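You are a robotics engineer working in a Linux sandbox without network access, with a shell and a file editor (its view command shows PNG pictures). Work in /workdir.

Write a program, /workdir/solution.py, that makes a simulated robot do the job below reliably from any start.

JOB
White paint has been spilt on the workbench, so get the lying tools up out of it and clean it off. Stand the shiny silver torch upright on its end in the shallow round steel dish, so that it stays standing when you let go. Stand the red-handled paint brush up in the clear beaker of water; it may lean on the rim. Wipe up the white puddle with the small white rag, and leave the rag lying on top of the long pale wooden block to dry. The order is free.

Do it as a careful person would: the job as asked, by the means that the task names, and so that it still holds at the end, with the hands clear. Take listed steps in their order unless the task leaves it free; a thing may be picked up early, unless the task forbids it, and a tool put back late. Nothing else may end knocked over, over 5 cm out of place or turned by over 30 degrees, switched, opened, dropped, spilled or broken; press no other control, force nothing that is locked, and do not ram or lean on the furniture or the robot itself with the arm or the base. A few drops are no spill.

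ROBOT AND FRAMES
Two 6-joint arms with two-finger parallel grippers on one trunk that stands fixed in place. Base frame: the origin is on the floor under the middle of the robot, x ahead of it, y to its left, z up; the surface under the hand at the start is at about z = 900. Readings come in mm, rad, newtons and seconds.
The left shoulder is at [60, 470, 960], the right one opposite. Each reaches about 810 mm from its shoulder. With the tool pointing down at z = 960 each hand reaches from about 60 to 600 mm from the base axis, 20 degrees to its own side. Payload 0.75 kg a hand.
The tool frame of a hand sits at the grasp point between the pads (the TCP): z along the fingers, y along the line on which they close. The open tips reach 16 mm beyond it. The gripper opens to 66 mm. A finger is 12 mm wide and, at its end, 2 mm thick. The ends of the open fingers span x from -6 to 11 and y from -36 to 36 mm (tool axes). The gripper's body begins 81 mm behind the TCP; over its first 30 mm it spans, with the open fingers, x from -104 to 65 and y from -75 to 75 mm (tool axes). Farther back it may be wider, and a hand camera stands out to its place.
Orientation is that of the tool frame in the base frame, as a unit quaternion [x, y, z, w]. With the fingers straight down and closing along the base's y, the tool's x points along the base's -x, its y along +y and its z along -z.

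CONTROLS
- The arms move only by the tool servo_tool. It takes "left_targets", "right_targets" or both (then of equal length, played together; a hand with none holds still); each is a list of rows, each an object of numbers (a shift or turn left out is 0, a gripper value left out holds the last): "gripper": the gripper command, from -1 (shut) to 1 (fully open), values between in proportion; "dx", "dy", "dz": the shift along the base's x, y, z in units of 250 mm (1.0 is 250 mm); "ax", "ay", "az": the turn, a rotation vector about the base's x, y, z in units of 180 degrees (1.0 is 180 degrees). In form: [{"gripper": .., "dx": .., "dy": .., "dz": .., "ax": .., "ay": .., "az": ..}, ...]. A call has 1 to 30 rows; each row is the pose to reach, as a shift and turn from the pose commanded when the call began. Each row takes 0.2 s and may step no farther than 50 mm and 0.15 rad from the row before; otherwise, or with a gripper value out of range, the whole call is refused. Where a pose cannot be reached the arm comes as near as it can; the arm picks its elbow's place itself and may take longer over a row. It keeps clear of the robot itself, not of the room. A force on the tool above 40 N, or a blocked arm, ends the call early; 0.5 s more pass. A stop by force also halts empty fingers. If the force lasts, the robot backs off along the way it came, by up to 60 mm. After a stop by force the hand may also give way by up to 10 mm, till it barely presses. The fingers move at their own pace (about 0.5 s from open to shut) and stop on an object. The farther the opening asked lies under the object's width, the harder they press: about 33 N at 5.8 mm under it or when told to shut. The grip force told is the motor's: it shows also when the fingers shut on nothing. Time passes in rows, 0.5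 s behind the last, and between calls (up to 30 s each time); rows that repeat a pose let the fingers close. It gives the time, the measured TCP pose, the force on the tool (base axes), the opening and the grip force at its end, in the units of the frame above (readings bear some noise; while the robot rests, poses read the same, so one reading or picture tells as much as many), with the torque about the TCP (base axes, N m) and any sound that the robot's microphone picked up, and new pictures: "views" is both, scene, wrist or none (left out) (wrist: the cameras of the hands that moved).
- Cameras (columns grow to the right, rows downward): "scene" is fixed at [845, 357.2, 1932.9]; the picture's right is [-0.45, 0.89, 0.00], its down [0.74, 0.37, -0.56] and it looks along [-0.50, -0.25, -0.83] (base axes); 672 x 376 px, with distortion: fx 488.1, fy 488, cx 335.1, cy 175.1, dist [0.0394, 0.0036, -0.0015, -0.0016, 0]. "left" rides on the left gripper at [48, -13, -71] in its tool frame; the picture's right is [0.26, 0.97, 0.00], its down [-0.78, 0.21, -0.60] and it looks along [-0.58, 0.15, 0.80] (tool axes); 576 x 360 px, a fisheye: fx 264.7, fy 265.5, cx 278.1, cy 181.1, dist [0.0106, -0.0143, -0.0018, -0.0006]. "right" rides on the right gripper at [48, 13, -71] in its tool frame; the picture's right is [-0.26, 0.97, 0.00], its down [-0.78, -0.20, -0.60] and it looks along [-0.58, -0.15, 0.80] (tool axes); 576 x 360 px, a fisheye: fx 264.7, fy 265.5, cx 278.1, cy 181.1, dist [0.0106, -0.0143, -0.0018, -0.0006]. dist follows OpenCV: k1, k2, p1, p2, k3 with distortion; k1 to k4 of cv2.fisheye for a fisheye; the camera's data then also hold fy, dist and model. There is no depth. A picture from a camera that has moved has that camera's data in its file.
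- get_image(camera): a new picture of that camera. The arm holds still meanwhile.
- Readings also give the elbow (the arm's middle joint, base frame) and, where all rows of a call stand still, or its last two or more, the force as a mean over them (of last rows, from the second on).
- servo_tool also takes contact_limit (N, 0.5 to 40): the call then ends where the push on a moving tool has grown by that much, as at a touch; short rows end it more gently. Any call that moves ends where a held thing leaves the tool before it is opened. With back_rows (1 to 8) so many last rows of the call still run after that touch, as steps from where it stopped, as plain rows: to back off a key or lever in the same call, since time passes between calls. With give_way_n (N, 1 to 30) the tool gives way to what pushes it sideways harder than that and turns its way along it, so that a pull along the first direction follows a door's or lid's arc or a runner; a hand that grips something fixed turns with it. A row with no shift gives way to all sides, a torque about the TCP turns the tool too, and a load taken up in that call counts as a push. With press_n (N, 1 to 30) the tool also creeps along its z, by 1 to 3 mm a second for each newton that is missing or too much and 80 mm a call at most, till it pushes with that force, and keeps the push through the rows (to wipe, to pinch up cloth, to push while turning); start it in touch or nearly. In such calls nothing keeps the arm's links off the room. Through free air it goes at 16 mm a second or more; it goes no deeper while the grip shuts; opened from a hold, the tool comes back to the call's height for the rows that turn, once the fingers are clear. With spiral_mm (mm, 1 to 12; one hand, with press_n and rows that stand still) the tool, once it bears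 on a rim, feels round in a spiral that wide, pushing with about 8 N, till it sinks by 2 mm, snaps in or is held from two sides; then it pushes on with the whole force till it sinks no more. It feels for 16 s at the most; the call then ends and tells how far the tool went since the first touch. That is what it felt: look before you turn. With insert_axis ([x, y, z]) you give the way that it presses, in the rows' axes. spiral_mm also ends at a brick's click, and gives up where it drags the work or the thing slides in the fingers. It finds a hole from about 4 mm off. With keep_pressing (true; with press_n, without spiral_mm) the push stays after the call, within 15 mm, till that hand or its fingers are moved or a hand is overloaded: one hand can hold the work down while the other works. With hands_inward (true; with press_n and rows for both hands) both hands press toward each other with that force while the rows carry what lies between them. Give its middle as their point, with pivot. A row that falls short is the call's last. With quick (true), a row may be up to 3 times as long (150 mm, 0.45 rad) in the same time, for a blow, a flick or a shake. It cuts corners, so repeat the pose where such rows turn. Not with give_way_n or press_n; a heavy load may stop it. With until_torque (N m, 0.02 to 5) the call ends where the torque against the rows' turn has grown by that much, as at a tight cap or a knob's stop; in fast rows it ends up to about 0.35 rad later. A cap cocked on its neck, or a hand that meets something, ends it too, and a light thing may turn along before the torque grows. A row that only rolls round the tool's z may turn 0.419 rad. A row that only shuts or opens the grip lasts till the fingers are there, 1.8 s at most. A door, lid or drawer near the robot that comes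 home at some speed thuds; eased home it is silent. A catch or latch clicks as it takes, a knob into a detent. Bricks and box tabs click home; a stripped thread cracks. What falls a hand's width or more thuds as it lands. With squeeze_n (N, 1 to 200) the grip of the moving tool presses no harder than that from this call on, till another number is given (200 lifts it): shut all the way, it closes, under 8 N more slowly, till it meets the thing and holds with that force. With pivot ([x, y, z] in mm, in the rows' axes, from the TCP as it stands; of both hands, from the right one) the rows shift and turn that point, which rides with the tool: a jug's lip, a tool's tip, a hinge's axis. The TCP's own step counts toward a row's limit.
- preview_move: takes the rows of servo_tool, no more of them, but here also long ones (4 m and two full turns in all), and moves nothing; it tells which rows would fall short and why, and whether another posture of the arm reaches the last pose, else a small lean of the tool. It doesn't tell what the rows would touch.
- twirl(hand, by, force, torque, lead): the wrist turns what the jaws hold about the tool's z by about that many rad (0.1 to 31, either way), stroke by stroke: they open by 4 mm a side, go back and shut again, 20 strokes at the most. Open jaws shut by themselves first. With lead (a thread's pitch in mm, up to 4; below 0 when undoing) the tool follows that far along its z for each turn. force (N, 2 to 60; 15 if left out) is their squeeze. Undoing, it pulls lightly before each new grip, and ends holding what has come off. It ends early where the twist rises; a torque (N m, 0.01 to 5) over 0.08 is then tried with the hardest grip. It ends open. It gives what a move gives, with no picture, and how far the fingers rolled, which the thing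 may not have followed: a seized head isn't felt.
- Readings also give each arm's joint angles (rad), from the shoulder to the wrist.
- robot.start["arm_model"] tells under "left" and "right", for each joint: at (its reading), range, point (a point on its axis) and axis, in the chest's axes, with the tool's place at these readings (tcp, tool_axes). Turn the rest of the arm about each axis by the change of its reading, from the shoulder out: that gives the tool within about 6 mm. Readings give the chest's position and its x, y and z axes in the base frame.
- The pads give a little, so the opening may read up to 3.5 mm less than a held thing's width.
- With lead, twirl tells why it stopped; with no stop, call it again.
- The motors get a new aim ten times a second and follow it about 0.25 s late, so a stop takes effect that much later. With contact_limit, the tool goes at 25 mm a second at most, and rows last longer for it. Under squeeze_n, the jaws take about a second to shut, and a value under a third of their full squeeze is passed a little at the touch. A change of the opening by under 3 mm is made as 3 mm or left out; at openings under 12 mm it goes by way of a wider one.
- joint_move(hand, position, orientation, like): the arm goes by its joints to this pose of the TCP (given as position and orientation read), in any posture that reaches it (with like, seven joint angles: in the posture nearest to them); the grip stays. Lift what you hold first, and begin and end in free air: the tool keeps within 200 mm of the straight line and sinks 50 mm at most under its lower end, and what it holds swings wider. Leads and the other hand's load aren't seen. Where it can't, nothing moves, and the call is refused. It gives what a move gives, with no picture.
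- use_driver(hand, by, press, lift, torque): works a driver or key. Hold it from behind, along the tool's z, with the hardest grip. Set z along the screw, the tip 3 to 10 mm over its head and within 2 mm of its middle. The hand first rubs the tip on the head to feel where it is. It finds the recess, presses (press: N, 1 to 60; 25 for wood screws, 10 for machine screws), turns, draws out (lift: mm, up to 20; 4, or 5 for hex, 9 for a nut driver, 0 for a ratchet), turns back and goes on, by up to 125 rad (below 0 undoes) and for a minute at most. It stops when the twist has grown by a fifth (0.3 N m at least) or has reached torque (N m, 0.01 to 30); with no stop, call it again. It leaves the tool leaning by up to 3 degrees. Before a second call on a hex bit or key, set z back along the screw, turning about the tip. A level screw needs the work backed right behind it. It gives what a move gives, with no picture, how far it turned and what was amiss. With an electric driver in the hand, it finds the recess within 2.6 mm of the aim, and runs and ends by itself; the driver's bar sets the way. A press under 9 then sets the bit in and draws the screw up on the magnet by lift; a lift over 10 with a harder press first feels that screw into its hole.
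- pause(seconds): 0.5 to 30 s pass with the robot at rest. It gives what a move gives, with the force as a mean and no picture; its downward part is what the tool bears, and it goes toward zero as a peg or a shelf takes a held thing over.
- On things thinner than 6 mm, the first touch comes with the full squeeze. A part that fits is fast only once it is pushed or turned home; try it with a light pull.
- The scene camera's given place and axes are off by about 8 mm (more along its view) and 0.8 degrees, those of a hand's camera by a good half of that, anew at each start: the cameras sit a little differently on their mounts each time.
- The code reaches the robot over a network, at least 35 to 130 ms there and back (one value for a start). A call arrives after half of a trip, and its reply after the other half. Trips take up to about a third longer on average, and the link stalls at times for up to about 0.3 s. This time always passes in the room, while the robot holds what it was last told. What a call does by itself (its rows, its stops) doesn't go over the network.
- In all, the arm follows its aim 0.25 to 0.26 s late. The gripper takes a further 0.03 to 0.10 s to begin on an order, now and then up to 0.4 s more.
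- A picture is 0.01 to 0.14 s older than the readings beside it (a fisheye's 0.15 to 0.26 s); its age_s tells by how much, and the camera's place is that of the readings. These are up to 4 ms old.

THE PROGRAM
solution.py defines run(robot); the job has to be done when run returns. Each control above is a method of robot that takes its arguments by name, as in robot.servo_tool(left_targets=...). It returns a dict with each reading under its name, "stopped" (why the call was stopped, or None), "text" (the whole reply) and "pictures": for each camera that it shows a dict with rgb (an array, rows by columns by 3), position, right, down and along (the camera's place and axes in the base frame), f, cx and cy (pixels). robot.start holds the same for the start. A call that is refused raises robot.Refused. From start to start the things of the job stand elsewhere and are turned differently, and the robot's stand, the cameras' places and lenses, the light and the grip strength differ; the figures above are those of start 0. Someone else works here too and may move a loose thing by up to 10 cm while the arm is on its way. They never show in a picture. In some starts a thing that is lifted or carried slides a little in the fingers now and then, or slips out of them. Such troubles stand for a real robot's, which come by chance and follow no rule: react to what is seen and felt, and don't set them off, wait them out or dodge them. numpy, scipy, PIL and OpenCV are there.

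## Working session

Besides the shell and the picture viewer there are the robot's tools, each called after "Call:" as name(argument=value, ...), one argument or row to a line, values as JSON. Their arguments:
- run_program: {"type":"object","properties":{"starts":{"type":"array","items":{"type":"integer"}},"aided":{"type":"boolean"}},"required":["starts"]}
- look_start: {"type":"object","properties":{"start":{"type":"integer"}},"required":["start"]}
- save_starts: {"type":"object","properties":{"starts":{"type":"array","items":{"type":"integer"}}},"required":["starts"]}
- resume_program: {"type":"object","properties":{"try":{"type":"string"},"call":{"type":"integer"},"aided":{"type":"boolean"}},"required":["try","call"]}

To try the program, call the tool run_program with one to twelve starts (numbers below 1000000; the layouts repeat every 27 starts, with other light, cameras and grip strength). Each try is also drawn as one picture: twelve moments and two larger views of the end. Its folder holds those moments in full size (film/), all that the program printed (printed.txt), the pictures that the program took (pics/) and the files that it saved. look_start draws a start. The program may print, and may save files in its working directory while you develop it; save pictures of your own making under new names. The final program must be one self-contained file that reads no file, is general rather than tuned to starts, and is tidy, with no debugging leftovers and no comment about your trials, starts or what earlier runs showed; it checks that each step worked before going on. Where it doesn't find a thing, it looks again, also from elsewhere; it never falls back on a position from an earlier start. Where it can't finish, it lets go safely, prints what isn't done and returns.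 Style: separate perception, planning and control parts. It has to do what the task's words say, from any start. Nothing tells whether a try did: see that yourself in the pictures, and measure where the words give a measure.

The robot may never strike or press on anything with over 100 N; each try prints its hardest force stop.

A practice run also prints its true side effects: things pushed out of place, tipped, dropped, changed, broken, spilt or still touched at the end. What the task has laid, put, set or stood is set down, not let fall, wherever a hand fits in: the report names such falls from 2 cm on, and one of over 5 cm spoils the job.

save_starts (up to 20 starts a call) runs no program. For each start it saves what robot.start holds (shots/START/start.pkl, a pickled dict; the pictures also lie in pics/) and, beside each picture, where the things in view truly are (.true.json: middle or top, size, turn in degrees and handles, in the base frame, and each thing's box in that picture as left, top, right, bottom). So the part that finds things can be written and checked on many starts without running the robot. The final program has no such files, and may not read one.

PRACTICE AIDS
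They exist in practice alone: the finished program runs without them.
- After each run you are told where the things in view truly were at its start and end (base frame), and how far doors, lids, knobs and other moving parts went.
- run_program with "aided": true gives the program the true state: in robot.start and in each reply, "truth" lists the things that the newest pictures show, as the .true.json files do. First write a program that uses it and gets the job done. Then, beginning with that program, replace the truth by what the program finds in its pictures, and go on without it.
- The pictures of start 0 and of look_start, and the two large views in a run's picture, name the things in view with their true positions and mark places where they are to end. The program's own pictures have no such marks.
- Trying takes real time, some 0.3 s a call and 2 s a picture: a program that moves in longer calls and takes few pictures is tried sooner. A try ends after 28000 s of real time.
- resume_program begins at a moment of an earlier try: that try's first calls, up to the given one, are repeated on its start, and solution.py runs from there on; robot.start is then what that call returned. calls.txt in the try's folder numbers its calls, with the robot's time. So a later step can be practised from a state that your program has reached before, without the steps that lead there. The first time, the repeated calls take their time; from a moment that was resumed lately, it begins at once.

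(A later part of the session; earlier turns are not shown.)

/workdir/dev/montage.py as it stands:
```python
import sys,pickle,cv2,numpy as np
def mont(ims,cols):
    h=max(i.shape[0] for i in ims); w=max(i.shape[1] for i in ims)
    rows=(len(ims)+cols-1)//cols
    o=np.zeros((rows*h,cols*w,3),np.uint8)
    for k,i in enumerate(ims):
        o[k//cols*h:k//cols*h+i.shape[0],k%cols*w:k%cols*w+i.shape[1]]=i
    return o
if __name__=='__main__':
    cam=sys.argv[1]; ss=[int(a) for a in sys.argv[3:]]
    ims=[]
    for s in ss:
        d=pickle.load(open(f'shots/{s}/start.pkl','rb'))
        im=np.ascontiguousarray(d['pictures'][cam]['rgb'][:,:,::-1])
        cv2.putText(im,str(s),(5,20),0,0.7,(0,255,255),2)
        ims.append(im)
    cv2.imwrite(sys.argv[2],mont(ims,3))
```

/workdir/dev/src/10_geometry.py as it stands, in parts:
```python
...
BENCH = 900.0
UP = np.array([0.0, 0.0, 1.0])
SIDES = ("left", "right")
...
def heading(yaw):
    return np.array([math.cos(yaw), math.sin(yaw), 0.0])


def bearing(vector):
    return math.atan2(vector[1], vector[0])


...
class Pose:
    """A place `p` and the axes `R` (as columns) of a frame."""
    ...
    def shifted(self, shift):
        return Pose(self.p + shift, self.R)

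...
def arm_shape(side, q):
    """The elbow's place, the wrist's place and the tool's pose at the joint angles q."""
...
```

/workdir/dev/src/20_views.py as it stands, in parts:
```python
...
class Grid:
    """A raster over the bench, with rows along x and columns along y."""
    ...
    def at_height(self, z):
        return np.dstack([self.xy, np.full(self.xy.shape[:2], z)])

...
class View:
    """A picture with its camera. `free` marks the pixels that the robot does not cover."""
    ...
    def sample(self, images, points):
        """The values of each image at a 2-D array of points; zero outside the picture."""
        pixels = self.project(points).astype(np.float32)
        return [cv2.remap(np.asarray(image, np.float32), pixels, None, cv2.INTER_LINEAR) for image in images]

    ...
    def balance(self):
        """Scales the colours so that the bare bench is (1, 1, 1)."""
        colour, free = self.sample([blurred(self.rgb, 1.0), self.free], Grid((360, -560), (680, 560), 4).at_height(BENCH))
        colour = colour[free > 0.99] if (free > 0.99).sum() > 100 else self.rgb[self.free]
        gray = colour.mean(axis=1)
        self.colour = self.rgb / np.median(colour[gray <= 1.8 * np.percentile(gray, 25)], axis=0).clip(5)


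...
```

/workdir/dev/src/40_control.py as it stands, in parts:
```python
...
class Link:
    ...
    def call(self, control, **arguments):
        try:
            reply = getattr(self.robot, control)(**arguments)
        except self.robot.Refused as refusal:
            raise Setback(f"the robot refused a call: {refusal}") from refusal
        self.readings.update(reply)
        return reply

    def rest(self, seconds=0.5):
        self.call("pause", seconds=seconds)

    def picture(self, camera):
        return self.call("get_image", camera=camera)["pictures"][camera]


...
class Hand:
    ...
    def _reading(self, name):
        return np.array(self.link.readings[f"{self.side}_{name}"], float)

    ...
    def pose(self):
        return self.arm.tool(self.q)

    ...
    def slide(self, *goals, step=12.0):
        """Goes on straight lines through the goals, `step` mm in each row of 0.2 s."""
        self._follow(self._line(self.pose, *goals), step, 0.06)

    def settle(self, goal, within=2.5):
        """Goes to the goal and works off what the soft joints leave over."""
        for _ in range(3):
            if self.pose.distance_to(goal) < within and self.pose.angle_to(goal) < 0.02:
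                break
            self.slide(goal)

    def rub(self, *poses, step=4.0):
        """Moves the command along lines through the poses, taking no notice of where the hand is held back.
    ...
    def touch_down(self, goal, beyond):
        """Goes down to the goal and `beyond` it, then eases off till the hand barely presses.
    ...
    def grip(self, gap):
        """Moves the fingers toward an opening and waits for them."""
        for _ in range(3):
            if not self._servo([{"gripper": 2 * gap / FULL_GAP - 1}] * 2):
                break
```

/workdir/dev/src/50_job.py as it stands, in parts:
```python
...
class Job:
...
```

```bash
cd /workdir && cat dev/src/45_eyes.py dev/src/50_job.py dev/devtail.py dev/lib.py dev/build.sh; ls runs/018_start4 runs/018_start4/pics runs/018_start4/film; cat runs/018_start4/notes.txt | head -80
```

```text
class Eyes:
    """Takes pictures and keeps what is known of the bench: its map and where the things are."""

    def __init__(self, link, hands):
        self.link, self.hands = link, hands
        self.map = self.scene_camera = None
        self.things = {}
        self.last_seen_from = {}

    def view(self, camera):
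        """A new view with its camera's true pose. One from a hand also improves that arm's calibration."""
        self.link.rest()
        return self.view_of(camera, self.link.picture(camera))

    def view_of(self, camera, picture):
        view, carrier = View(picture), self.hands.get(camera)
        if carrier is not None:
            view.mount_on(carrier.read)
            view.hide_fingers(carrier.read, carrier.gap)
            view.carry_to(carrier.arm.carrier(carrier.q))
            view.q = carrier.q
        elif self.scene_camera is not None:
            view.carry_to(self.scene_camera)
        for hand in self.hands.values():
            if hand is not carrier:
                view.hide_balls(hand.arm.balls(hand.q) + (0, 0, 0, 8))
        view.balance()
        if carrier is not None and self.map is not None and self.map.register(view):
            self._learn(carrier, view)
        return view

    def _learn(self, hand, view):
        if np.abs(view.q - self.last_seen_from.get(hand.side, 9)).max() > 0.02:
            hand.arm.learn(view.q, view.carrier)
            self.last_seen_from[hand.side] = view.q

    def build_map(self, scene, hand_views):
        self.map = BenchMap([scene] + [view for _, view in hand_views])
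        self.scene_camera = scene.carrier
        for hand, view in hand_views:
            self._learn(hand, view)


# ======================================================================================
# The job
# ======================================================================================

PARKED = {side: Pose(SHOULDERS[side] + (220, 0, 240), pointing(0, 0)) for side in SIDES}
SURVEY = (("left", (450, 400)), ("left", (470, 130)), ("right", (450, -380)), ("right", (450, -110)))


class Job:
    def __init__(self, robot):
        self.link = Link(robot)
        self.hands = {side: Hand(self.link, side) for side in SIDES}
        self.eyes = Eyes(self.link, self.hands)
        self.things = self.eyes.things

    def planner(self, hand, without=()):
        other = next(h for h in self.hands.values() if h is not hand)
        return Planner(hand.arm, hand.q, Obstacles(self.things, other.arm.balls(other.q), without))

    def go(self, hand, goal, held=None, hold=None):
        """Takes the hand to a pose by a free way."""
        planner = self.planner(hand, [held])
        joints = None if goal is None else planner.joints(goal)
        if joints is None:
            raise Setback(f"the {hand.side} arm cannot reach the place")
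        hand.travel(planner.route(joints, held and moved_balls(hold, THING_BALLS[held])), gently=bool(held))

    def park(self, hand):
        if hand.pose.distance_to(PARKED[hand.side]) > 30:
            self.go(hand, PARKED[hand.side])

    def survey(self):
        for hand in self.hands.values():
            self.park(hand)
        scene, views = self.eyes.view("scene"), []
        for side in SIDES:
            hand = self.hands[side]
            for point in (on_bench(xy) for s, xy in SURVEY if s == side):
                self.go(hand, self.planner(hand).lookout(point))
                views.append((hand, self.eyes.view(side)))
            self.park(hand)
        self.eyes.build_map(scene, views)

    def pick(self, hand, name, styles, sequel, tip_height, gap=0):
        looked = False
        for _ in range(5):
            planner = self.planner(hand, [name])
            _, grasp = plan_grasp(planner, self.things[name], styles, lambda h: sequel(planner, h), tip_height)
            if grasp is None:
                raise Setback(f"no grasp of the {name} is within reach")
            if looked and hand.pose.distance_to(grasp.look) < 45 and hand.pose.angle_to(grasp.look) < 0.4:
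                break
            self.go(hand, grasp.look)
            self.eyes.view(hand.side); DEV.note('look ' + name, hand, grasp.look)
            looked = True
        hand.settle(grasp.tool.shifted(42 * UP)); DEV.note('above', hand, grasp.tool.shifted(42 * UP))
        self.eyes.view(hand.side); DEV.note('above ' + name, hand, grasp.tool.shifted(42 * UP))
        touched = '%.1f' % hand.touch_down(grasp.tool, {'torch': 0, 'brush': 3, 'rag': 6}[name])
        self.eyes.view(hand.side); DEV.note('at %s %s' % (name, touched), hand, grasp.tool)
        hand.grip(gap)
        self.eyes.view(hand.side); DEV.note('shut ' + name, hand, grasp.tool)
        hold = hand.pose.inverse() @ self.things[name] if name != 'rag' else grasp.hold
        hand.slide(hand.pose.shifted(70 * UP))
        self.eyes.view(hand.side); DEV.note('lifted ' + name, hand, held=(name, hold))
        self.eyes.view(self.other(hand).side)
        return hold

    def other(self, hand):
        return next(h for h in self.hands.values() if h is not hand)

    def watch(self, hand, point, height=300):
        self.go(hand, self.planner(hand).lookout(point, height))
        self.eyes.view(hand.side); DEV.note('watch', hand)

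    def stand(self, hand, name, vessel, styles, options):
        other = self.other(hand)
        self.watch(other, self.things[vessel].p)
        hold = self.pick(hand, name, styles, lambda p, h: options(p, h, self.things[vessel]), 2)
        placing = cheapest(options(self.planner(hand, [name]), hold, self.things[vessel]))
        back = -heading(bearing(placing.seat.R[:, 2])) * 130
        self.go(hand, placing.hover.shifted(back + 20 * UP), name, hold)
        self.eyes.view(hand.side); DEV.note('short of ' + vessel, hand, held=(name, hold))
        self.eyes.view(other.side); DEV.note('obs short ' + name)
        self.eyes.view('scene'); DEV.note('obs short ' + name)
        placing = cheapest(options(self.planner(hand, [name]), hold, self.things[vessel]))
        hand.slide(placing.hover.shifted(10 * UP), step=20)
        hand.settle(placing.hover)
        self.eyes.view(hand.side); DEV.note('hover ' + vessel, hand, placing.hover, held=(name, hold))
        self.eyes.view(other.side); DEV.note('obs hover ' + name)
        hand.slide(placing.hover.shifted(-20 * UP), step=8); DEV.note('first', hand, placing.hover.shifted(-20 * UP))
        hand.slide(placing.seat.shifted(12 * UP), step=8); DEV.note('near', hand, placing.seat.shifted(12 * UP))
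        touched = '%.1f' % hand.touch_down(placing.seat, 6 if name == 'torch' else 0)
        self.eyes.view(other.side); DEV.note('obs seat %s' % touched, hand, placing.seat, held=(name, hold))
        hand.grip(FULL_GAP)
        hand.slide(placing.away)
        self.eyes.view(hand.side); DEV.note('away', hand, placing.away, held=(name, hold))
        self.park(hand)
        self.eyes.view('scene'); DEV.note('check ' + name)
        self.eyes.view(other.side); DEV.note('check ' + name)
        self.watch(hand, self.things[vessel].p); DEV.note('check ' + name)
        self.park(hand)
        self.park(other)

    def wipe(self, hand):
        other = self.other(hand)
        puddle = on_bench(self.rag0 + (-187, -289, 0))
        self.watch(other, puddle, 220)
        hold = self.pick(hand, 'rag', RAG_STYLES, lambda p, h: wiping_options(p, h, puddle), 0, 10.5)
        yaw = cheapest(wiping_options(self.planner(hand), hold, puddle))
        at = lambda a, c, z=0: flat_pose(hold, puddle + heading(yaw) * a + heading(yaw + math.pi / 2) * c + z * UP, yaw)
        self.go(hand, at(0, -55, 40), 'rag', hold)
        hand.settle(at(0, -55, 40))
        t = hand.touch_down(at(0, -55), 6); DEV.note('touch %.1f' % t, hand, at(0, -55))
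        z = hand.pose.p[2] - at(0, -55).p[2]
        last = hand.pose
        for a, c in ((0, 55), (20, 55), (20, -55), (-20, -55), (-20, 55), (0, 55), (0, -55)) * 2:
            hand.rub(last, at(a, c, z - 2), step=4); last = at(a, c, z - 2); DEV.note('stroke', hand, at(a, c, z))
        hand.slide(hand.pose.shifted(70 * UP))
        placing = cheapest(laying_options(self.planner(hand, ['block']), hold, self.things['block']))
        self.go(hand, placing.hover, 'rag', hold)
        self.eyes.view(other.side); DEV.note('wiped')
        self.eyes.view('scene'); DEV.note('over block')
        self.eyes.view(hand.side); DEV.note('over block', hand, placing.hover)
        hand.settle(placing.seat.shifted(42 * UP))
        t = hand.touch_down(placing.seat, 1); DEV.note('on block %.1f' % t, hand, placing.seat)
        hand.grip(FULL_GAP)
        hand.slide(placing.away)
        self.eyes.view(hand.side); DEV.note('away rag', hand)
        self.watch(hand, self.things['block'].p, 200); DEV.note('check rag')
        self.park(hand)
        self.park(other)
        self.eyes.view('scene'); DEV.note('check rag')

    def do(self):
        self.rag0 = self.things['rag'].p.copy()
        self.survey()
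        left, right = self.hands['left'], self.hands['right']
        for hand, step in ((left, lambda: self.stand(left, 'torch', 'dish', TORCH_STYLES, torch_options)),
                           (left, lambda: self.wipe(left)),
                           (right, lambda: self.stand(right, 'brush', 'beaker', BRUSH_STYLES, brush_options))):
            try:
                step()
            except Setback as setback:
                print('setback', setback)
                self.eyes.view(hand.side); self.eyes.view('scene'); DEV.note('setback', hand)
                hand.grip(FULL_GAP)
                self.park(hand)
                self.park(self.other(hand))


def run(robot):
    Job(robot).do()


# ---- development only ----
import pickle, traceback
np.set_printoptions(precision=1, suppress=True, linewidth=200)
NAMES = {'torch': 'torch', 'steel parts dish': 'dish', 'paint brush': 'brush', 'water beaker': 'beaker', 'white rag': 'rag', 'maple offcut': 'block'}
class DEV:
    lines = []; log = []; job = None; view = None; truth = {}; use_truth = USE_TRUTH
    @staticmethod
    def take(reply):
        t = reply.get('truth')
        if not t: return
        if isinstance(t, dict): t = t.get('things', [])
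        for th in t:
            n = NAMES.get(th['name'])
            if not n: continue
            DEV.truth[n] = th
            if DEV.use_truth and DEV.job is not None:
                tilt = math.radians((th.get('tilt', 0) or 0) - 3 * (n == 'torch')) if n in ('torch', 'brush') else 0
                yaw = math.radians(th.get('yaw', 0))
                if n == 'rag': c = np.array(th['own_corners']); yaw = bearing(c[1] + c[2] - c[0] - c[3])
                P = Pose(th['centre'], rot_z(yaw) @ rot_y(tilt))
                if n == 'torch' and P.p[2] < 925: P.p[2] = 918.5
                DEV.job.things[n] = P
    @staticmethod
    def note(tag, hand=None, goal=None, held=None):
        o = '%d t%.0f %s' % (len(DEV.log), DEV.job.link.readings['clock'], tag)
        if hand is not None:
            P = hand.pose
            if goal is not None: o += ' err%s%s' % (P.p - goal.p, np.degrees(turn_vector(P.R @ goal.R.T)))
            o += ' F%s g%.0f/%.0f ' % (hand._reading('wrist_force').round().astype(int), hand.gap, hand.squeeze)
            if DEV.log[-1][0] == 'get_image' and hasattr(DEV.view, 'offset'): o += 'reg%s%s n%d' % (DEV.view.offset[:3].round().astype(int), np.degrees(DEV.view.offset[3:]), DEV.view.inliers)
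            if held and held[0] in DEV.truth:
                T = P @ held[1]; th = DEV.truth[held[0]]
                o += ' held%s tilt%.0f | true%s yaw%s tilt%s' % (T.p, math.degrees(math.asin(-T.R[2, 0])), th['centre'], th.get('yaw'), th.get('tilt'))
        DEV.lines.append(o)
        DEV.log[-1][3].setdefault('notes', []).append(tag)
        if held: DEV.log[-1][3]['held'] = (held[0], held[1].p, held[1].R)
_call = Link.call
def call(self, control, **k):
    r = _call(self, control, **k); DEV.log.append((control, k, r, {})); DEV.take(r)
    if r.get('stopped') and 'as much as was asked' not in r['stopped']: DEV.lines.append('%d STOP %s' % (len(DEV.log), r['stopped'][:90]))
    return r
Link.call = call
_view = Eyes.view
def view(self, camera, *a, **k):
    v = _view(self, camera, *a, **k); DEV.view = v
    DEV.log[-1][3].update(pose=(v.pose.p, v.pose.R), inliers=getattr(v, 'inliers', None), unknowns={s: h.arm.unknowns for s, h in self.hands.items()})
    return v
Eyes.view = view
_init = Job.__init__
def init(self, robot):
    _init(self, robot); DEV.job = self; DEV.log.append(('start', {}, robot.start, {})); DEV.take(robot.start)
Job.__init__ = init
_run = run
def run(robot):
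    try: _run(robot)
    except Exception: traceback.print_exc(); print(traceback.format_exc())
    finally:
        pickle.dump(DEV.log, open('log.pkl', 'wb')); open('notes.txt', 'w').write('\n'.join(DEV.lines) + '\n')
import sys,time,glob,pickle,json; sys.path.insert(0,'/workdir/dev')
from montage import mont
for f in sorted(glob.glob('/workdir/dev/src/*.py')): exec(compile(open(f).read(),f,'exec'))
np.set_printoptions(precision=1,suppress=True,linewidth=200)
NAMES={'torch':'torch','steel parts dish':'dish','paint brush':'brush','water beaker':'beaker','white rag':'rag','maple offcut':'block'}
class Shot: pass
class FakeLink:
    def __init__(s,r): s.readings=r
def shots(run):
    """every get_image of a run, with the readings at that time"""
    log=pickle.load(open(run+'/log.pkl','rb')); st={}; out=[]; T={}
    for i,(n,k,r,ex) in enumerate(log):
        st={**st,**{a:b for a,b in r.items() if a not in('pictures','truth')}}
        for t in r.get('truth') or []:
            if t['name'] in NAMES: T={**T,NAMES[t['name']]:t}
        if n!='get_image': continue
        s=Shot(); s.i=i+1; s.cam=k['camera']; s.pic=r['pictures'][s.cam]; s.hands={h:Hand(FakeLink(st),h) for h in SIDES}; s.hand=s.hands.get(s.cam)
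        s.ex=ex; s.truth=T; s.seen=[NAMES[t['name']] for t in r.get('truth') or [] if t['name'] in NAMES]; s.notes=' '.join(ex.get('notes',[])); s.t=st['clock']; out.append(s)
    return out
def bgr(v): return np.ascontiguousarray(np.clip(v,0,255).astype(np.uint8)[:,:,::-1])
def save(ims,cols,name='m0'): cv2.imwrite(f'/workdir/view/{name}.png',mont(ims,cols))
def mkview(s): return prepared_view(s.pic,s.hand,s.hands.values())
#!/bin/bash
# build.sh final | dev | truth
cd /workdir
if [ "$1" = final ]; then cat dev/src/*.py > solution.py
else cat dev/src/*.py > solution.py; [ "$1" = truth ] && echo "USE_TRUTH = True" >> solution.py || echo "USE_TRUTH = False" >> solution.py; cat dev/devtail.py $2 >> solution.py; fi
python -c "import ast;ast.parse(open('solution.py').read())"
runs/018_start4:
calls.txt
film
film.png
log.pkl
notes.txt
pics
printed.txt
solution.py

runs/018_start4/film:
00_0s.png
01_16s.png
02_41s.png
03_54s.png
04_70s.png
05_93s.png
06_111s.png
07_141s.png
08_168s.png
09_202s.png
10_228s.png
11_260s.png

runs/018_start4/pics:
000_left.json
000_left.png
000_right.json
000_right.png
000_scene.json
000_scene.png
004_scene.json
004_scene.png
007_left.json
007_left.png
011_left.json
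011_left.png
015_right.json
015_right.png
019_right.json
019_right.png
024_right.json
024_right.png
028_left.json
028_left.png
031_left.json
031_left.png
036_left.json
036_left.png
039_left.json
039_left.png
043_left.json
043_left.png
045_right.json
045_right.png
050_left.json
050_left.png
053_right.json
053_right.png
055_scene.json
055_scene.png
059_left.json
059_left.png
062_right.json
062_right.png
069_right.json
069_right.png
074_left.json
074_left.png
079_scene.json
079_scene.png
081_right.json
081_right.png
084_left.json
084_left.png
091_right.json
091_right.png
095_left.json
095_left.png
098_left.json
098_left.png
104_left.json
104_left.png
107_left.json
107_left.png
111_left.json
111_left.png
113_right.json
113_right.png
157_right.json
157_right.png
159_scene.json
159_scene.png
161_left.json
161_left.png
172_left.json
172_left.png
175_left.json
175_left.png
180_scene.json
180_scene.png
183_left.json
183_left.png
186_right.json
186_right.png
190_right.json
190_right.png
197_right.json
197_right.png
200_right.json
200_right.png
203_right.json
203_right.png
205_scene.json
205_scene.png
22 t25 watch F[-8 -9 -9] g66/0 reg[ 0 -4 -4][-0.2 -0.  -0.1] n154
25 t30 look torch err[-3.8  2.3 -8.8][ 0.2  1.9 -0.1] F[ 3 -1  8] g66/0 reg[-1  3  0][-0.4  0.4 -0.1] n132
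26 t31 above err[ 0.2  1.6 -0.9][ 0.3  0.2 -0.3] F[2 0 6] g66/0 
28 t32 above torch err[ 0.7  1.6 -1.7][ 0.2  0.1 -0.2] F[0 1 6] g66/0 reg[-1  0  0][0.  0.2 0.1] n165
32 t36 at torch 0.4 err[-0.5 -0.9  0.1][-0.2 -0.   0.1] F[ 3  0 12] g66/0 reg[-1 -1  0][ 0.3 -0.1  0.4] n46
35 t39 shut torch err[-1.3 -1.7 -0.1][-0.5 -0.  -0.2] F[ 2  0 13] g27/33 reg[-1  1  0][ 0.1  0.1 -0.3] n62
38 t42 lifted torch F[  1   0 -12] g27/33 reg[0 1 1][ 0.1  0.  -0.2] n155 held[352.1 229.1 985.9] tilt3 | true[353.0, 229.0, 990.0] yaw-85.0 tilt5
44 t51 short of dish F[-7 14 -5] g26/33 reg[-6 -4  0][-0.1  0.5 -0.9] n100 held[ 457.9  107.  1070.6] tilt89 | true[446.0, 102.0, 1070.0] yaw-177.0 tilt87
46 t52 obs short torch
48 t54 obs short torch
52 t58 hover dish err[-0.8 -0.1 -3.5][ 0.5 -0.1 -0.5] F[ 4 -5  3] g26/33 reg[-1  1  1][ 0.1  0.2 -0.1] n89 held[ 586.3  100.1 1052.1] tilt89 | true[575.0, 97.0, 1050.0] yaw147.0 tilt88
54 t59 obs hover torch
55 t60 first err[-0.1  0.5  5.3][-0.4 -0.1  0. ] F[ 3 -3  4] g26/33 
56 t62 near err[ 1.3  0.7 -1.3][-0.3 -0.1  0.4] F[ 3 -3  3] g26/32 
60 t66 obs seat 9.7 err[-0.8 -1.3  4.3][ 0.1 -0.  -0.4] F[ -2   0 -10] g26/34 reg[ 0 -1  0][-0.1 -0.1  0.2] n136 held[ 586.2   98.7 1000.3] tilt90 | true[574.0, 95.0, 999.0] yaw150.0 tilt88
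64 t70 away err[0.  2.1 3.3][ 0.4 -0.2  0.4] F[ 13 -13  -2] g66/0 reg[0 1 0][-0.1 -0.3 -0. ] n83 held[ 523.3  119.  1032.8] tilt90 | true[568.0, 97.0, 996.0] yaw-12.0 tilt93
68 t79 check torch
70 t80 check torch
73 t84 watch F[ 7 -3  9] g66/0 reg[ 0  0 -2][ 0.1 -0.1  0. ] n204
73 t84 check torch
78 t94 watch F[ -8 -13  -6] g66/0 reg[ 1 -1  1][-0.1  0.  -0. ] n165
81 t98 look rag err[-4.8 -0.4 -8.6][0.5 1.2 0.2] F[3 0 7] g66/0 reg[-2  0 -1][-0.  -0.1 -0.3] n141
82 t100 above err[ 0.3  0.7 -0.1][-0.2 -0.3 -0.4] F[-15   6   0] g66/0 
84 t101 above rag err[ 1.2  0.  -0.8][-0.3 -0.3 -0.4] F[-13   5   1] g66/0 reg[-2  0 -2][-0.1  0.1 -0.6] n206
89 t106 at rag 5.4 err[-0.3 -2.1  0.8][ 0.   0.  -0.7] F[-4  1 -9] g66/0 reg[-1  0  0][-0.7  0.5  0.7] n5
92 t109 shut rag err[-0.2 -2.1  2.2][ 0.1  0.  -0.8] F[-3  0 -3] g11/1 reg[-1  0  0][-0.  -0.1 -0.1] n2
95 t112 lifted rag F[ -1   1 -10] g11/0 reg[-2 -1 -2][ 0.1  0.2 -0.2] n124 held[547.7 237.  972. ] tilt0 | true[544.0, 236.0, 973.0] yawNone tiltNone
104 t127 touch 4.0 err[-0.6 -0.7 -1.2][-0.1  0.1 -0.4] F[ -1   2 -10] g11/1 
106 t133 stroke err[-8.9 -5.1 -0.1][-1.   0.7 -0.5] F[-18  15   6] g10/0 
107 t135 stroke err[ 1.1  3.1 -0.7][-0.3  0.3  0.4] F[-15  23   4] g10/0 
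109 t142 stroke err[ 4.2  2.4 -0.7][-0.6 -0.3  0.6] F[ 11 -18  -1] g10/0 
110 t145 stroke err[-1.6 -1.  -0.9][-0.6  0.3  0.3] F[  8 -19  -2] g10/1 
112 t151 stroke err[-7.9 -4.7 -0.6][-1.1  1.2 -0.2] F[-15  12   2] g10/0 
113 t153 stroke err[ 0.4  2.9 -0.2][-0.7  0.6  0.2] F[-12  16   0] g10/0 
115 t160 stroke err[ 1.6  2.2 -0.8][-0.5  0.3  0.2] F[ 11 -17  -1] g10/2 
117 t167 stroke err[-8.9 -2.7 -1. ][-1.1  1.5 -0.3] F[-16  13   2] g10/0 
118 t168 stroke err[0.8 3.4 0.4][-0.8  0.9  0.3] F[-14  21   4] g10/0 
120 t175 stroke err[ 2.8  2.1 -0.7][-0.8  0.5  0.5] F[ 11 -16  -2] g10/2 
121 t178 stroke err[-1.6  0.7 -1.6][-0.9  1.1  0.3] F[  9 -17  -3] g10/1 
123 t185 stroke err[-7.9 -3.6  0.1][-1.5  1.7 -0.4] F[-15  13   2] g10/0 
124 t186 stroke err[ 0.8  4.  -1.1][-0.9  1.4  0.2] F[-12  18   2] g10/1 
126 t193 stroke err[ 1.8  1.4 -0.7][-0.8  1.   0.2] F[ 11 -16  -1] g10/1 
131 t202 wiped
133 t203 over block
135 t204 over block err[ 1.1 -0.5  3.9][-2.5  1.8  0.2] F[-13  -3  -3] g10/1 reg[ 1  0 -1][-0.5  0.5 -0.3] n135
141 t211 on block 0.6 err[ 0.2  1.1 -0.4][ 0.3 -0.2 -0. ] F[3 1 8] g10/1 
145 t215 away rag F[-2 -1 -8] g66/0 reg[ 0 -1 -1][-0.2  0.1 -0.2] n159
148 t221 watch F[18 -2  9] g66/0 reg[ 0 -1  0][-0.3  0.3 -0.1] n125
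148 t221 check rag
152 t228 check rag
155 t231 watch F[0 0 6] g66/0 reg[ 2  1 -1][-0.1 -0.2  0.1] n166
158 t236 look brush err[-1.7  0.2 -5.7][ 0.7  1.  -0.4] F[0 0 6] g66/0 reg[ 1 -2  2][-0.1  0.4 -0. ] n106
160 t238 above err[-0.1  1.6 -0.7][ 0.2 -0.3  0.2] F[14 -1  1] g66/0 
162 t239 above brush err[-0.3  1.7 -0.7][ 0.2 -0.3  0.2] F[14 -2  1] g66/0 reg[0 0 2][-0.  -0.1 -0.1] n125
168 t245 at brush 4.6 err[ 1.1 -0.3  2.9][-0.1  0.5 -0. ] F[ 1  0 -9] g66/0 reg[1 0 3][0.2 0.8 0.2] n85
171 t248 shut brush err[ 2.2 -0.1  4.1][ 0.1  0.2 -0.3] F[ 0  0 -3] g28/33 reg[ 1 -1  2][0.7 0.5 0. ] n85
172 STOP stopped in row 6 (right hand): the held thing left the tool; the commanded pose is now the
176 t253 setback F[4 0 3] g0/26 
```

View /workdir/runs/018_start4/film.png

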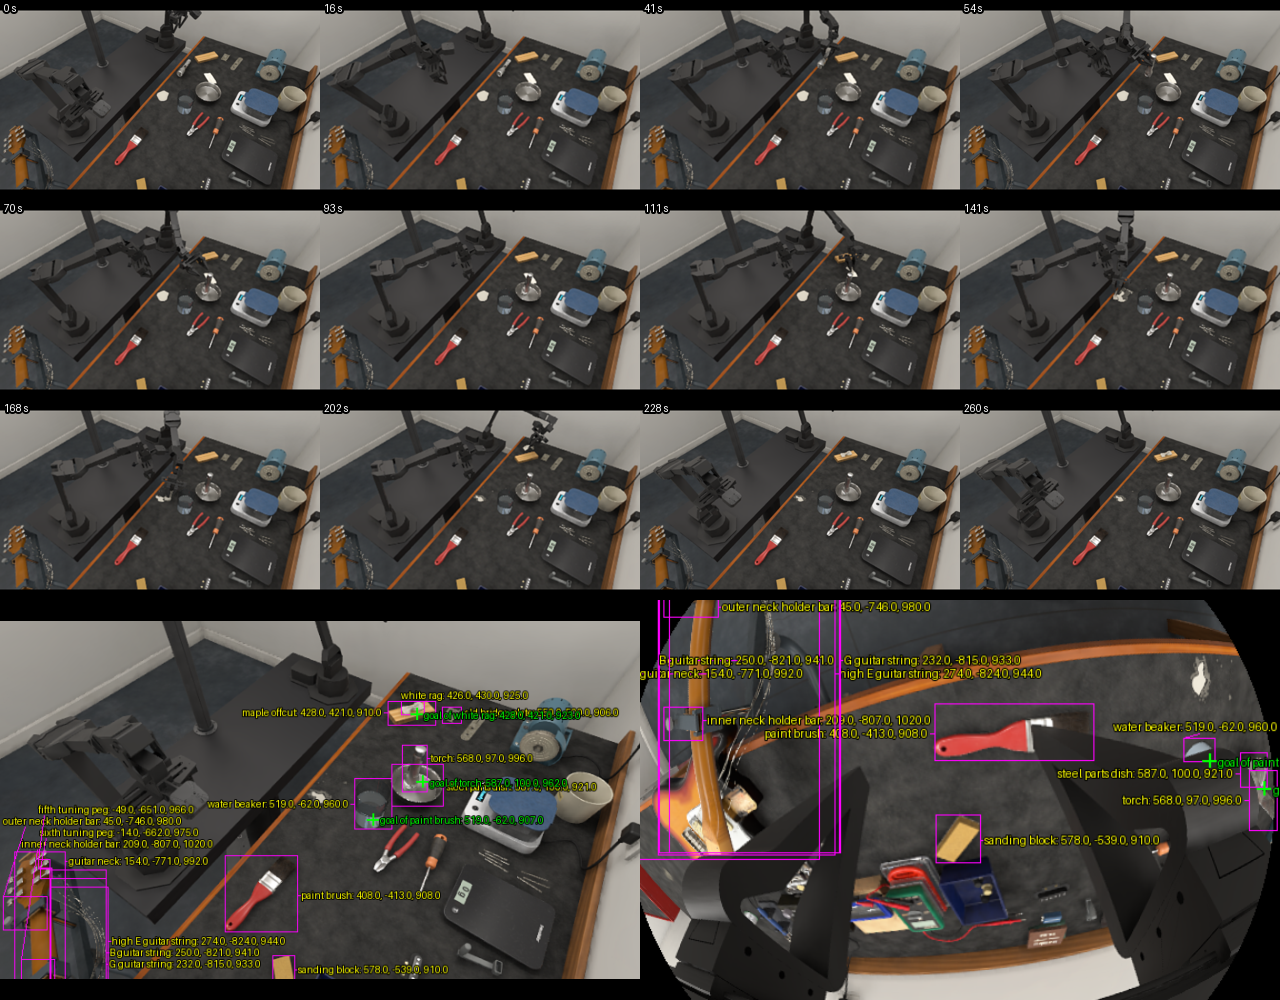

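```bash
cd /workdir && python - <<'E'
import cv2,sys
sys.path.insert(0,'dev')
from montage import mont
r='runs/018_start4/pics/'
ims=[cv2.imread(r+n) for n in ['190_right.png','197_right.png','200_right.png','203_right.png','091_right.png','157_right.png']]
cv2.imwrite('view/m0.png',mont(ims,3))
E
cat runs/018_start4/printed.txt | head -20; sed -n '195,215p' runs/018_start4/calls.txt | cut -c1-220
```

```text
setback the thing slipped out of the fingers
```

View /workdir/view/m0.png

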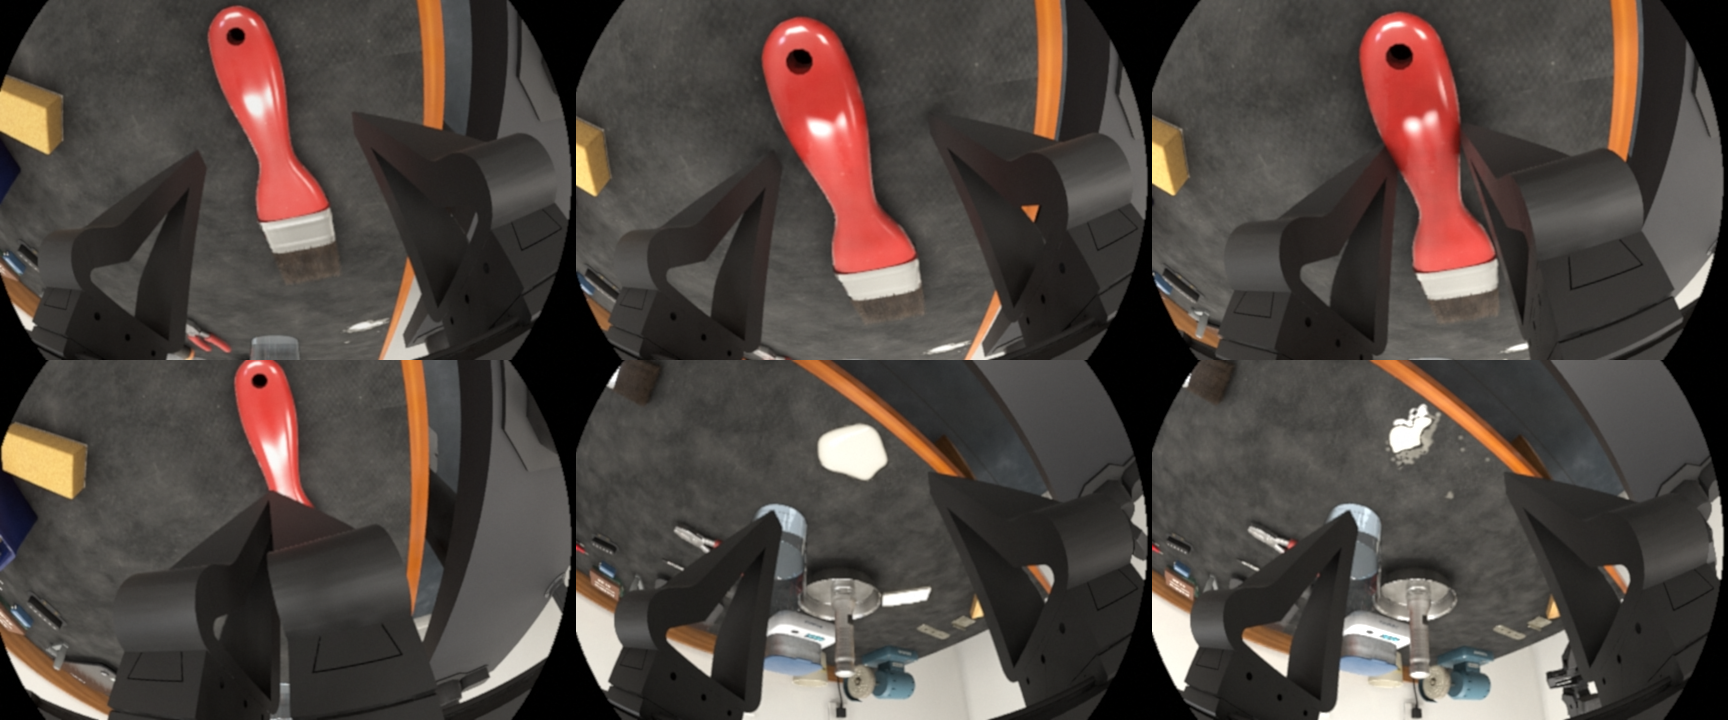

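```bash
cd /workdir && sed -n '100,135p' runs/018_start4/calls.txt | cut -c1-200; ls dev/exp; cat dev/exp/mk.sh; tail -60 runs/014_start56/solution.py; cat runs/014_start56/printed.txt | tail -30
```

```text
100 122.6 s servo_tool
101 123.8 s servo_tool
102 125.7 s servo_tool
103 126.7 s servo_tool
104 132.1 s servo_tool
105 133.4 s servo_tool
106 135.2 s servo_tool
107 140.5 s servo_tool
108 141.9 s servo_tool
109 144.7 s servo_tool
110 150.0 s servo_tool
111 151.4 s servo_tool
112 153.2 s servo_tool
113 158.5 s servo_tool
114 159.9 s servo_tool
115 165.2 s servo_tool
116 166.6 s servo_tool
117 168.4 s servo_tool
118 173.7 s servo_tool
119 175.1 s servo_tool
120 178.0 s servo_tool
121 183.3 s servo_tool
122 184.7 s servo_tool
123 186.4 s servo_tool
124 191.8 s servo_tool
125 193.2 s servo_tool
126 194.9 s servo_tool
127 198.1 s servo_tool
128 201.1 s servo_tool
129 202.2 s pause
130 202.2 s get_image
131 203.4 s pause
132 203.5 s get_image
133 204.5 s pause
134 204.6 s get_image
135 205.9 s servo_tool
base.py
e1.py
e2.py
e3.py
e4.py
e5.py
e6.py
e7.py
e8.py
e9.py
f1.py
mk.sh
#!/bin/bash
cd /workdir; cat dev/exp/base.py dev/exp/$1.py > solution.py
        if (q>LO).all() and (q<HI).all(): out.append(q)
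    return out
def aim(az,tilt,roll=0):
    return Rz(az)@Ry(math.pi-tilt)@Rz(roll)
class Bot:
    def __init__(s,robot):
        s.r=robot; s.last=robot.start; s.log=[('start',{},robot.start)]
    def call(s,name,**k):
        r=getattr(s.r,name)(**k); s.log.append((name,k,r))
        if 'left_position' in r: s.last=r
        return r
    def pose(s,h): return np.array(s.last[h+'_position']),Rot.from_quat(s.last[h+'_orientation']).as_matrix()
    def q(s,h): return q6(h,s.last[h+'_joint angles'])
    def rows(s,h,poses,grip=None):
        p0,R0=s.pose(h); out=[]
        for p,R in poses:
            d=(p-p0)/250; a=Rot.from_matrix(R@R0.T).as_rotvec()/math.pi
            row=dict(dx=d[0],dy=d[1],dz=d[2],ax=a[0],ay=a[1],az=a[2])
            if grip is not None: row['gripper']=grip
            out.append({k:float(v) for k,v in row.items()})
        return out
    def line(s,h,p,R=None,step=30,ang=0.12,grip=None,hold=0,**k):
        p0,R0=s.pose(h); R=R0 if R is None else R; p=np.array(p,float)
        rv=Rot.from_matrix(R@R0.T).as_rotvec()
        n=max(1,math.ceil(np.linalg.norm(p-p0)/step),math.ceil(np.linalg.norm(rv)/ang))
        poses=[(p0+(p-p0)*i/n,Rot.from_rotvec(rv*i/n).as_matrix()@R0) for i in range(1,n+1)]
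        poses+=poses[-1:]*hold
        r=s.call('servo_tool',**{h+'_targets':s.rows(h,poses[:30],grip)},**k)
        if n>30 and not r['stopped']: return s.line(h,p,R,step,ang,grip,hold,**k)
        return r
    def grip(s,h,g,n=1,**k):
        return s.call('servo_tool',**{h+'_targets':[{'gripper':g}]*n},**k)
    def jmove(s,h,p,R,like=None):
        k=dict(hand=h,position=[float(v) for v in p],orientation=[float(v) for v in Rot.from_matrix(R).as_quat()])
        if like is not None: k['like']=q7(h,like)
        return s.call('joint_move',**k)
    def pic(s,c): return s.call('get_image',camera=c)
    def show(s,h,tag='',p=None,R=None):
        P,Q=s.pose(h); r=s.last
        e='' if p is None else ' err %s'%np.round(P-p,1)
        if R is not None: e+=' rerr %s'%np.round(np.degrees(Rot.from_matrix(Q@R.T).as_rotvec()),1)
        print(tag,'t%.1f'%r['clock'],P,e,'F',r[h+'_wrist_force'],'gap',r[h+'_finger_gap'],r[h+'_gripper_force'],'q',np.round(s.q(h),2),r['stopped'] or '')
    def save(s):
        pickle.dump(s.log,open('log.pkl','wb'))
def go(b,h,p,R,**k):
    b.line(h,p,R,hold=1,**k); b.line(h,p,R)
def run(robot):
    b=Bot(robot); b.call('pause',seconds=0.5)
    try:
        h='left'
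        P=np.array([308,-48,916.]); az=-1.12; R=aim(az,0.45)
        u=np.array([math.cos(az),math.sin(az),0]); v=np.array([-u[1],u[0],0])
        def look():
            b.line(h,b.pose(h)[0]+[0,0,30],R); b.line(h,P+[0,0,100]-u*90,R); b.call('pause',seconds=0.5); b.pic('right')
        W=np.array([365,-10,965.])
        for k in range(2):
            go(b,h,W,R); b.grip(h,-1,1,squeeze_n=200); b.show(h,'wring'); b.call('pause',seconds=15); b.grip(h,-1,1); b.show(h,'wring'); b.pic('right'); b.grip(h,-0.68); look()
            S=P+[6,-34,0]-u*25
            go(b,h,S+[0,0,30],R); b.line(h,S+[0,0,-1],R,step=8); b.call('pause',seconds=15); look()
    finally: b.save()
wring t160.7 [367.1 -11.6 966.8]  F [-7.4, 9.8, -0.4] gap 7.1 10.4 q [-0.98  0.47  1.28 -0.08  0.94  0.17] 
wring t177.0 [368.1 -11.6 965.4]  F [-3.3, 2.9, 0.7] gap 7.1 9.8 q [-0.98  0.48  1.28 -0.08  0.94  0.18] 
wring t209.8 [368.3  -9.7 966.3]  F [-11.5, 18.5, 0.3] gap 6.5 16.3 q [-0.98  0.46  1.3  -0.07  0.93  0.17] 
wring t226.1 [368.1 -11.  966.2]  F [-3.7, 5.2, -0.4] gap 6.5 16.5 q [-0.98  0.47  1.29 -0.07  0.93  0.17] 
```

```bash
cd /workdir && python - <<'E'
import cv2,sys
sys.path.insert(0,'dev')
from montage import mont
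r='runs/018_start4/pics/'
ims=[cv2.resize(cv2.imread(r+n)[30:150,220:340],None,fx=6,fy=6,interpolation=cv2.INTER_CUBIC) for n in ['091_right.png','157_right.png']]
cv2.imwrite('view/m0.png',mont(ims,2))
E
```

```text
(no output)
```

View /workdir/view/m0.png

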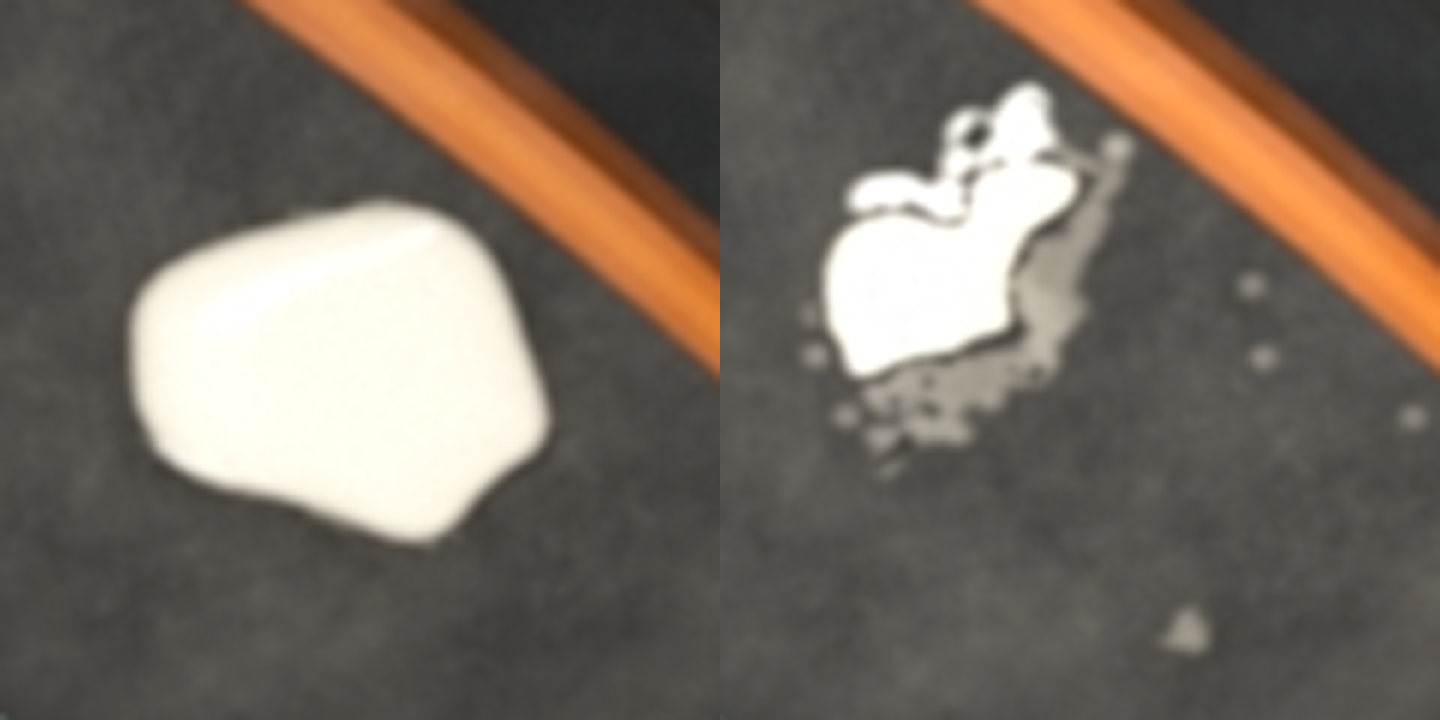

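```bash
cd /workdir && cat > dev/exp/w1.py <<'E'

def run(robot):
    old = pickle.load(open('/workdir/runs/018_start4/log.pkl', 'rb'))
    job = Job(robot); hand, other = job.hands['left'], job.hands['right']
    ex = old[130][3]
    for s in SIDES: job.hands[s].arm.unknowns = ex['unknowns'][s]
    job.link.rest()
    R = arm_shape('left', hand.q)[2].R
    P0 = hand.pose
    print('P0', P0.p, P0.R, hand.gap, hand.squeeze)
    pics = []
    def look(tag):
        job.link.rest(1.0)
        v = View(job.link.picture('right')); v.pose = Pose(*ex['pose']); v.balance()
        g = Grid((270, -190), (470, 60), 0.5)
        o = v.sample([v.colour], g.at_height(BENCH))[0]
        b = o[..., 2]; sel = (g.xy[..., 0] > 318)
        white, film = (b > 3) & sel, (b > 1.55) & (b <= 3) & sel
        c = g.xy[white].mean(axis=0) if white.any() else None
        print(tag, 't', job.link.readings['clock'], 'white', white.sum() / 4, 'film', film.sum() / 4, c, hand.gap, hand.squeeze)
        cv2.imwrite('o%02d_%s.png' % (len(pics), tag), np.clip(o * 55, 0, 255).astype(np.uint8)[..., ::-1]); pics.append(tag)
        return c
    yaw = bearing(P0.R[:, 2]); u, w = heading(yaw), heading(yaw + math.pi / 2)
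    z = P0.p[2] - 70
    def at(c, a, b, h=0):
        p = np.array([c[0], c[1], z + h]) + u * a + w * b - P0.R[:, 2] * (16, 16, 0)
        return Pose(p, P0.R)
    def away():
        hand.slide(hand.pose.shifted(50 * UP), step=20); hand.slide(at((358, -48), -120, 40, 110), step=30)
    def strokes(c, pts, step=4):
        hand.slide(at(c, *pts[0], 40), step=30); hand.settle(at(c, *pts[0], 40))
        t = hand.touch_down(at(c, *pts[0]), 6); zz = hand.pose.p[2] - z; last = hand.pose
        print('touch', t, zz)
        for a, b in pts[1:]:
            hand.rub(last, at(c, a, b, zz - 2), step=step); last = at(c, a, b, zz - 2)
    try:
        away(); c = look('base')
        strokes(c, [(0, -50), (0, 50), (0, -50), (15, -50), (15, 50), (-15, 50), (-15, -50), (0, -50), (0, 50)]); away(); c = look('more') 
        strokes(c, [(0, -50), (0, 50), (0, -50), (15, -50), (15, 50), (-15, 50), (-15, -50), (0, -50), (0, 50)]); away(); c = look('more2')
        clean = (420, 20)
        hand.slide(at(clean, 0, 0, 50), step=30)
        job.link.call('servo_tool', left_targets=[{'gripper': -1}] * 5, squeeze_n=200); print(hand.gap, hand.squeeze)
        job.link.call('servo_tool', left_targets=[{'gripper': -1}] * 5); print(hand.gap, hand.squeeze)
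        job.link.rest(10); print(hand.gap, hand.squeeze)
        away(); look('squeezed')
        hand.slide(at(clean, 0, 0, 30), step=30); hand.slide(at(clean, 0, 0, -12), step=3); print(hand._reading('wrist_force'), hand.gap, hand.squeeze); job.link.rest(10)
        away(); look('pressed')
        hand.grip(11)
        strokes(c, [(0, -50), (0, 50), (0, -50), (15, -50), (15, 50), (-15, 50), (-15, -50), (0, -50), (0, 50)]); away(); c = look('after')
    except Exception: print(traceback.format_exc())
E
dev/build.sh dev dev/exp/w1.py
```

```text
(no output)
```

Call:
resume_program(
  try="018_start4",
  call=126,
)

```text
start 4: the program ran to its end; ended at 399 s after 93 calls; force stops 0; side effects: rag is still touched; picture: runs/019_start4/film.png
truly, at the start (base frame, mm): torch middle [360.0, 228.0, 922.0], turned -86.0 degrees; steel parts dish middle [587.0, 100.0, 921.0], turned 78.0 degrees; paint brush middle [410.0, -408.0, 908.0], turned 89.0 degrees; water beaker middle [519.0, -62.0, 960.0], turned 93.0 degrees; white rag middle [545.0, 241.0, 903.0], its own corners [[492.0, 257.0, 903.0], [564.0, 193.0, 903.0], [597.0, 223.0, 903.0], [525.0, 287.0, 903.0]], 100% lying open; maple offcut middle [437.0, 415.0, 910.0], turned 54.0 degrees; guitar neck middle [154.0, -771.0, 992.0], turned -21.0 degrees; inner neck holder bar middle [209.0, -807.0, 1020.0], turned to -0.0 degrees (shut 0.0, open 110.0); sanding block middle [578.0, -539.0, 910.0], turned -42.0 degrees; sixth tuning peg middle [-14.0, -662.0, 975.0], turned to 0.0 degrees (shut 0.0, open 360.0); high E guitar string middle [274.0, -824.0, 944.0]; B guitar string middle [250.0, -821.0, 941.0]; outer neck holder bar middle [45.0, -746.0, 980.0], turned to 0.6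 degrees (shut 0.0, open 110.0); G guitar string middle [232.0, -815.0, 933.0]; D guitar string middle [227.0, -820.0, 930.0]; A guitar string middle [232.0, -833.0, 932.0]
truly, at the end (base frame, mm): torch middle [568.0, 97.0, 996.0], turned -12.0 degrees; steel parts dish middle [587.0, 100.0, 921.0], turned 79.0 degrees; paint brush middle [410.0, -408.0, 908.0], turned 89.0 degrees; water beaker middle [519.0, -62.0, 960.0], turned 93.0 degrees; white rag middle [360.0, 86.0, 1018.0], its own corners [[332.0, 117.0, 1005.0], [346.0, 53.0, 1007.0], [386.0, 50.0, 1010.0], [370.0, 123.0, 1008.0]], 64% lying open; maple offcut middle [437.0, 415.0, 910.0], turned 54.0 degrees; pliers middle [622.0, -120.0, 908.0], turned -98.0 degrees; cleaner start key middle [763.0, 105.0, 940.0], slid to -0.0 (shut 0.0, open 2.0); cross screwdriver middle [730.0, -120.0, 915.0], turned -84.0 degrees
truly, parts that move: inner neck holder bar turns from 0 (shut) to 110 (open) degrees: -0 at the start, -0 to -0 on the way, -0 at the end; sixth tuning peg turns from 0 (shut) to 360 (open) degrees: 0 at the start, 0 to 0 on the way, 0 at the end; outer neck holder bar turns from 0 (shut) to 110 (open) degrees: 0.6 at the start, 0.6 to 0.6 on the way, 0.6 at the end; fifth tuning peg turns from 0 (shut) to 360 (open) degrees: 0 at the start, 0 to 0 on the way, 0 at the end; cleaner start key slides from 0 (shut) to 2 (open) mm: -0 at the start, -0 to -0 on the way, -0 at the end; buffing wheel turns from 0 (shut) to 360 (open) degrees: 0 at the start, 0 to 0 on the way, 0 at the end; cleaner lid turns from 0 (shut) to 105 (open) degrees: -0 at the start, -0 to -0 on the way, -0 at the end; kitchen scale tare button slides from 0 (shut) to 2 (open) mm: -0 at the start, -0 to -0 on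 the way, -0 at the end
P0 [301.6 -53.1 984.3] [[-0.2  1.   0.2]
 [ 0.7  0.3 -0.6]
 [-0.6 -0.  -0.8]] 10.5 0.9
base t 200.5 white 1276.5 film 1475.0 [363.4 -84.7] 10.5 1.6
touch 9.39582033400211 3.1743525496826805
more t 248.9 white 922.75 film 2236.75 [365.2 -92. ] 10.5 0.6
touch 9.063556165076761 2.804913399801876
more2 t 298.6 white 1021.0 film 2717.0 [362.9 -93.2] 10.5 0.5
6.3 17.5
6.3 17.4
6.3 17.4
squeezed t 322.4 white 949.75 film 2661.0 [361.9 -93.4] 6.3 18.1
[-2.4  8.2 23.7] 6.3 17.3
pressed t 342.0 white 948.5 film 2628.5 [361.9 -93.7] 6.3 17.1
touch 9.09049658476988 5.343250070716181
after t 399.0 white 963.25 film 2412.75 [361.4 -97.1] 11.2 0.2
```

```bash
cd /workdir && ls runs/019_start4 && python - <<'E'
import cv2,sys,glob
sys.path.insert(0,'dev')
from montage import mont
ims=[cv2.imread(f) for f in sorted(glob.glob('runs/019_start4/o*.png'))]
cv2.imwrite('view/m0.png',mont(ims,3))
E
```

```text
calls.txt
film
film.png
o00_base.png
o01_more.png
o02_more2.png
o03_squeezed.png
o04_pressed.png
o05_after.png
pics
printed.txt
solution.py
```

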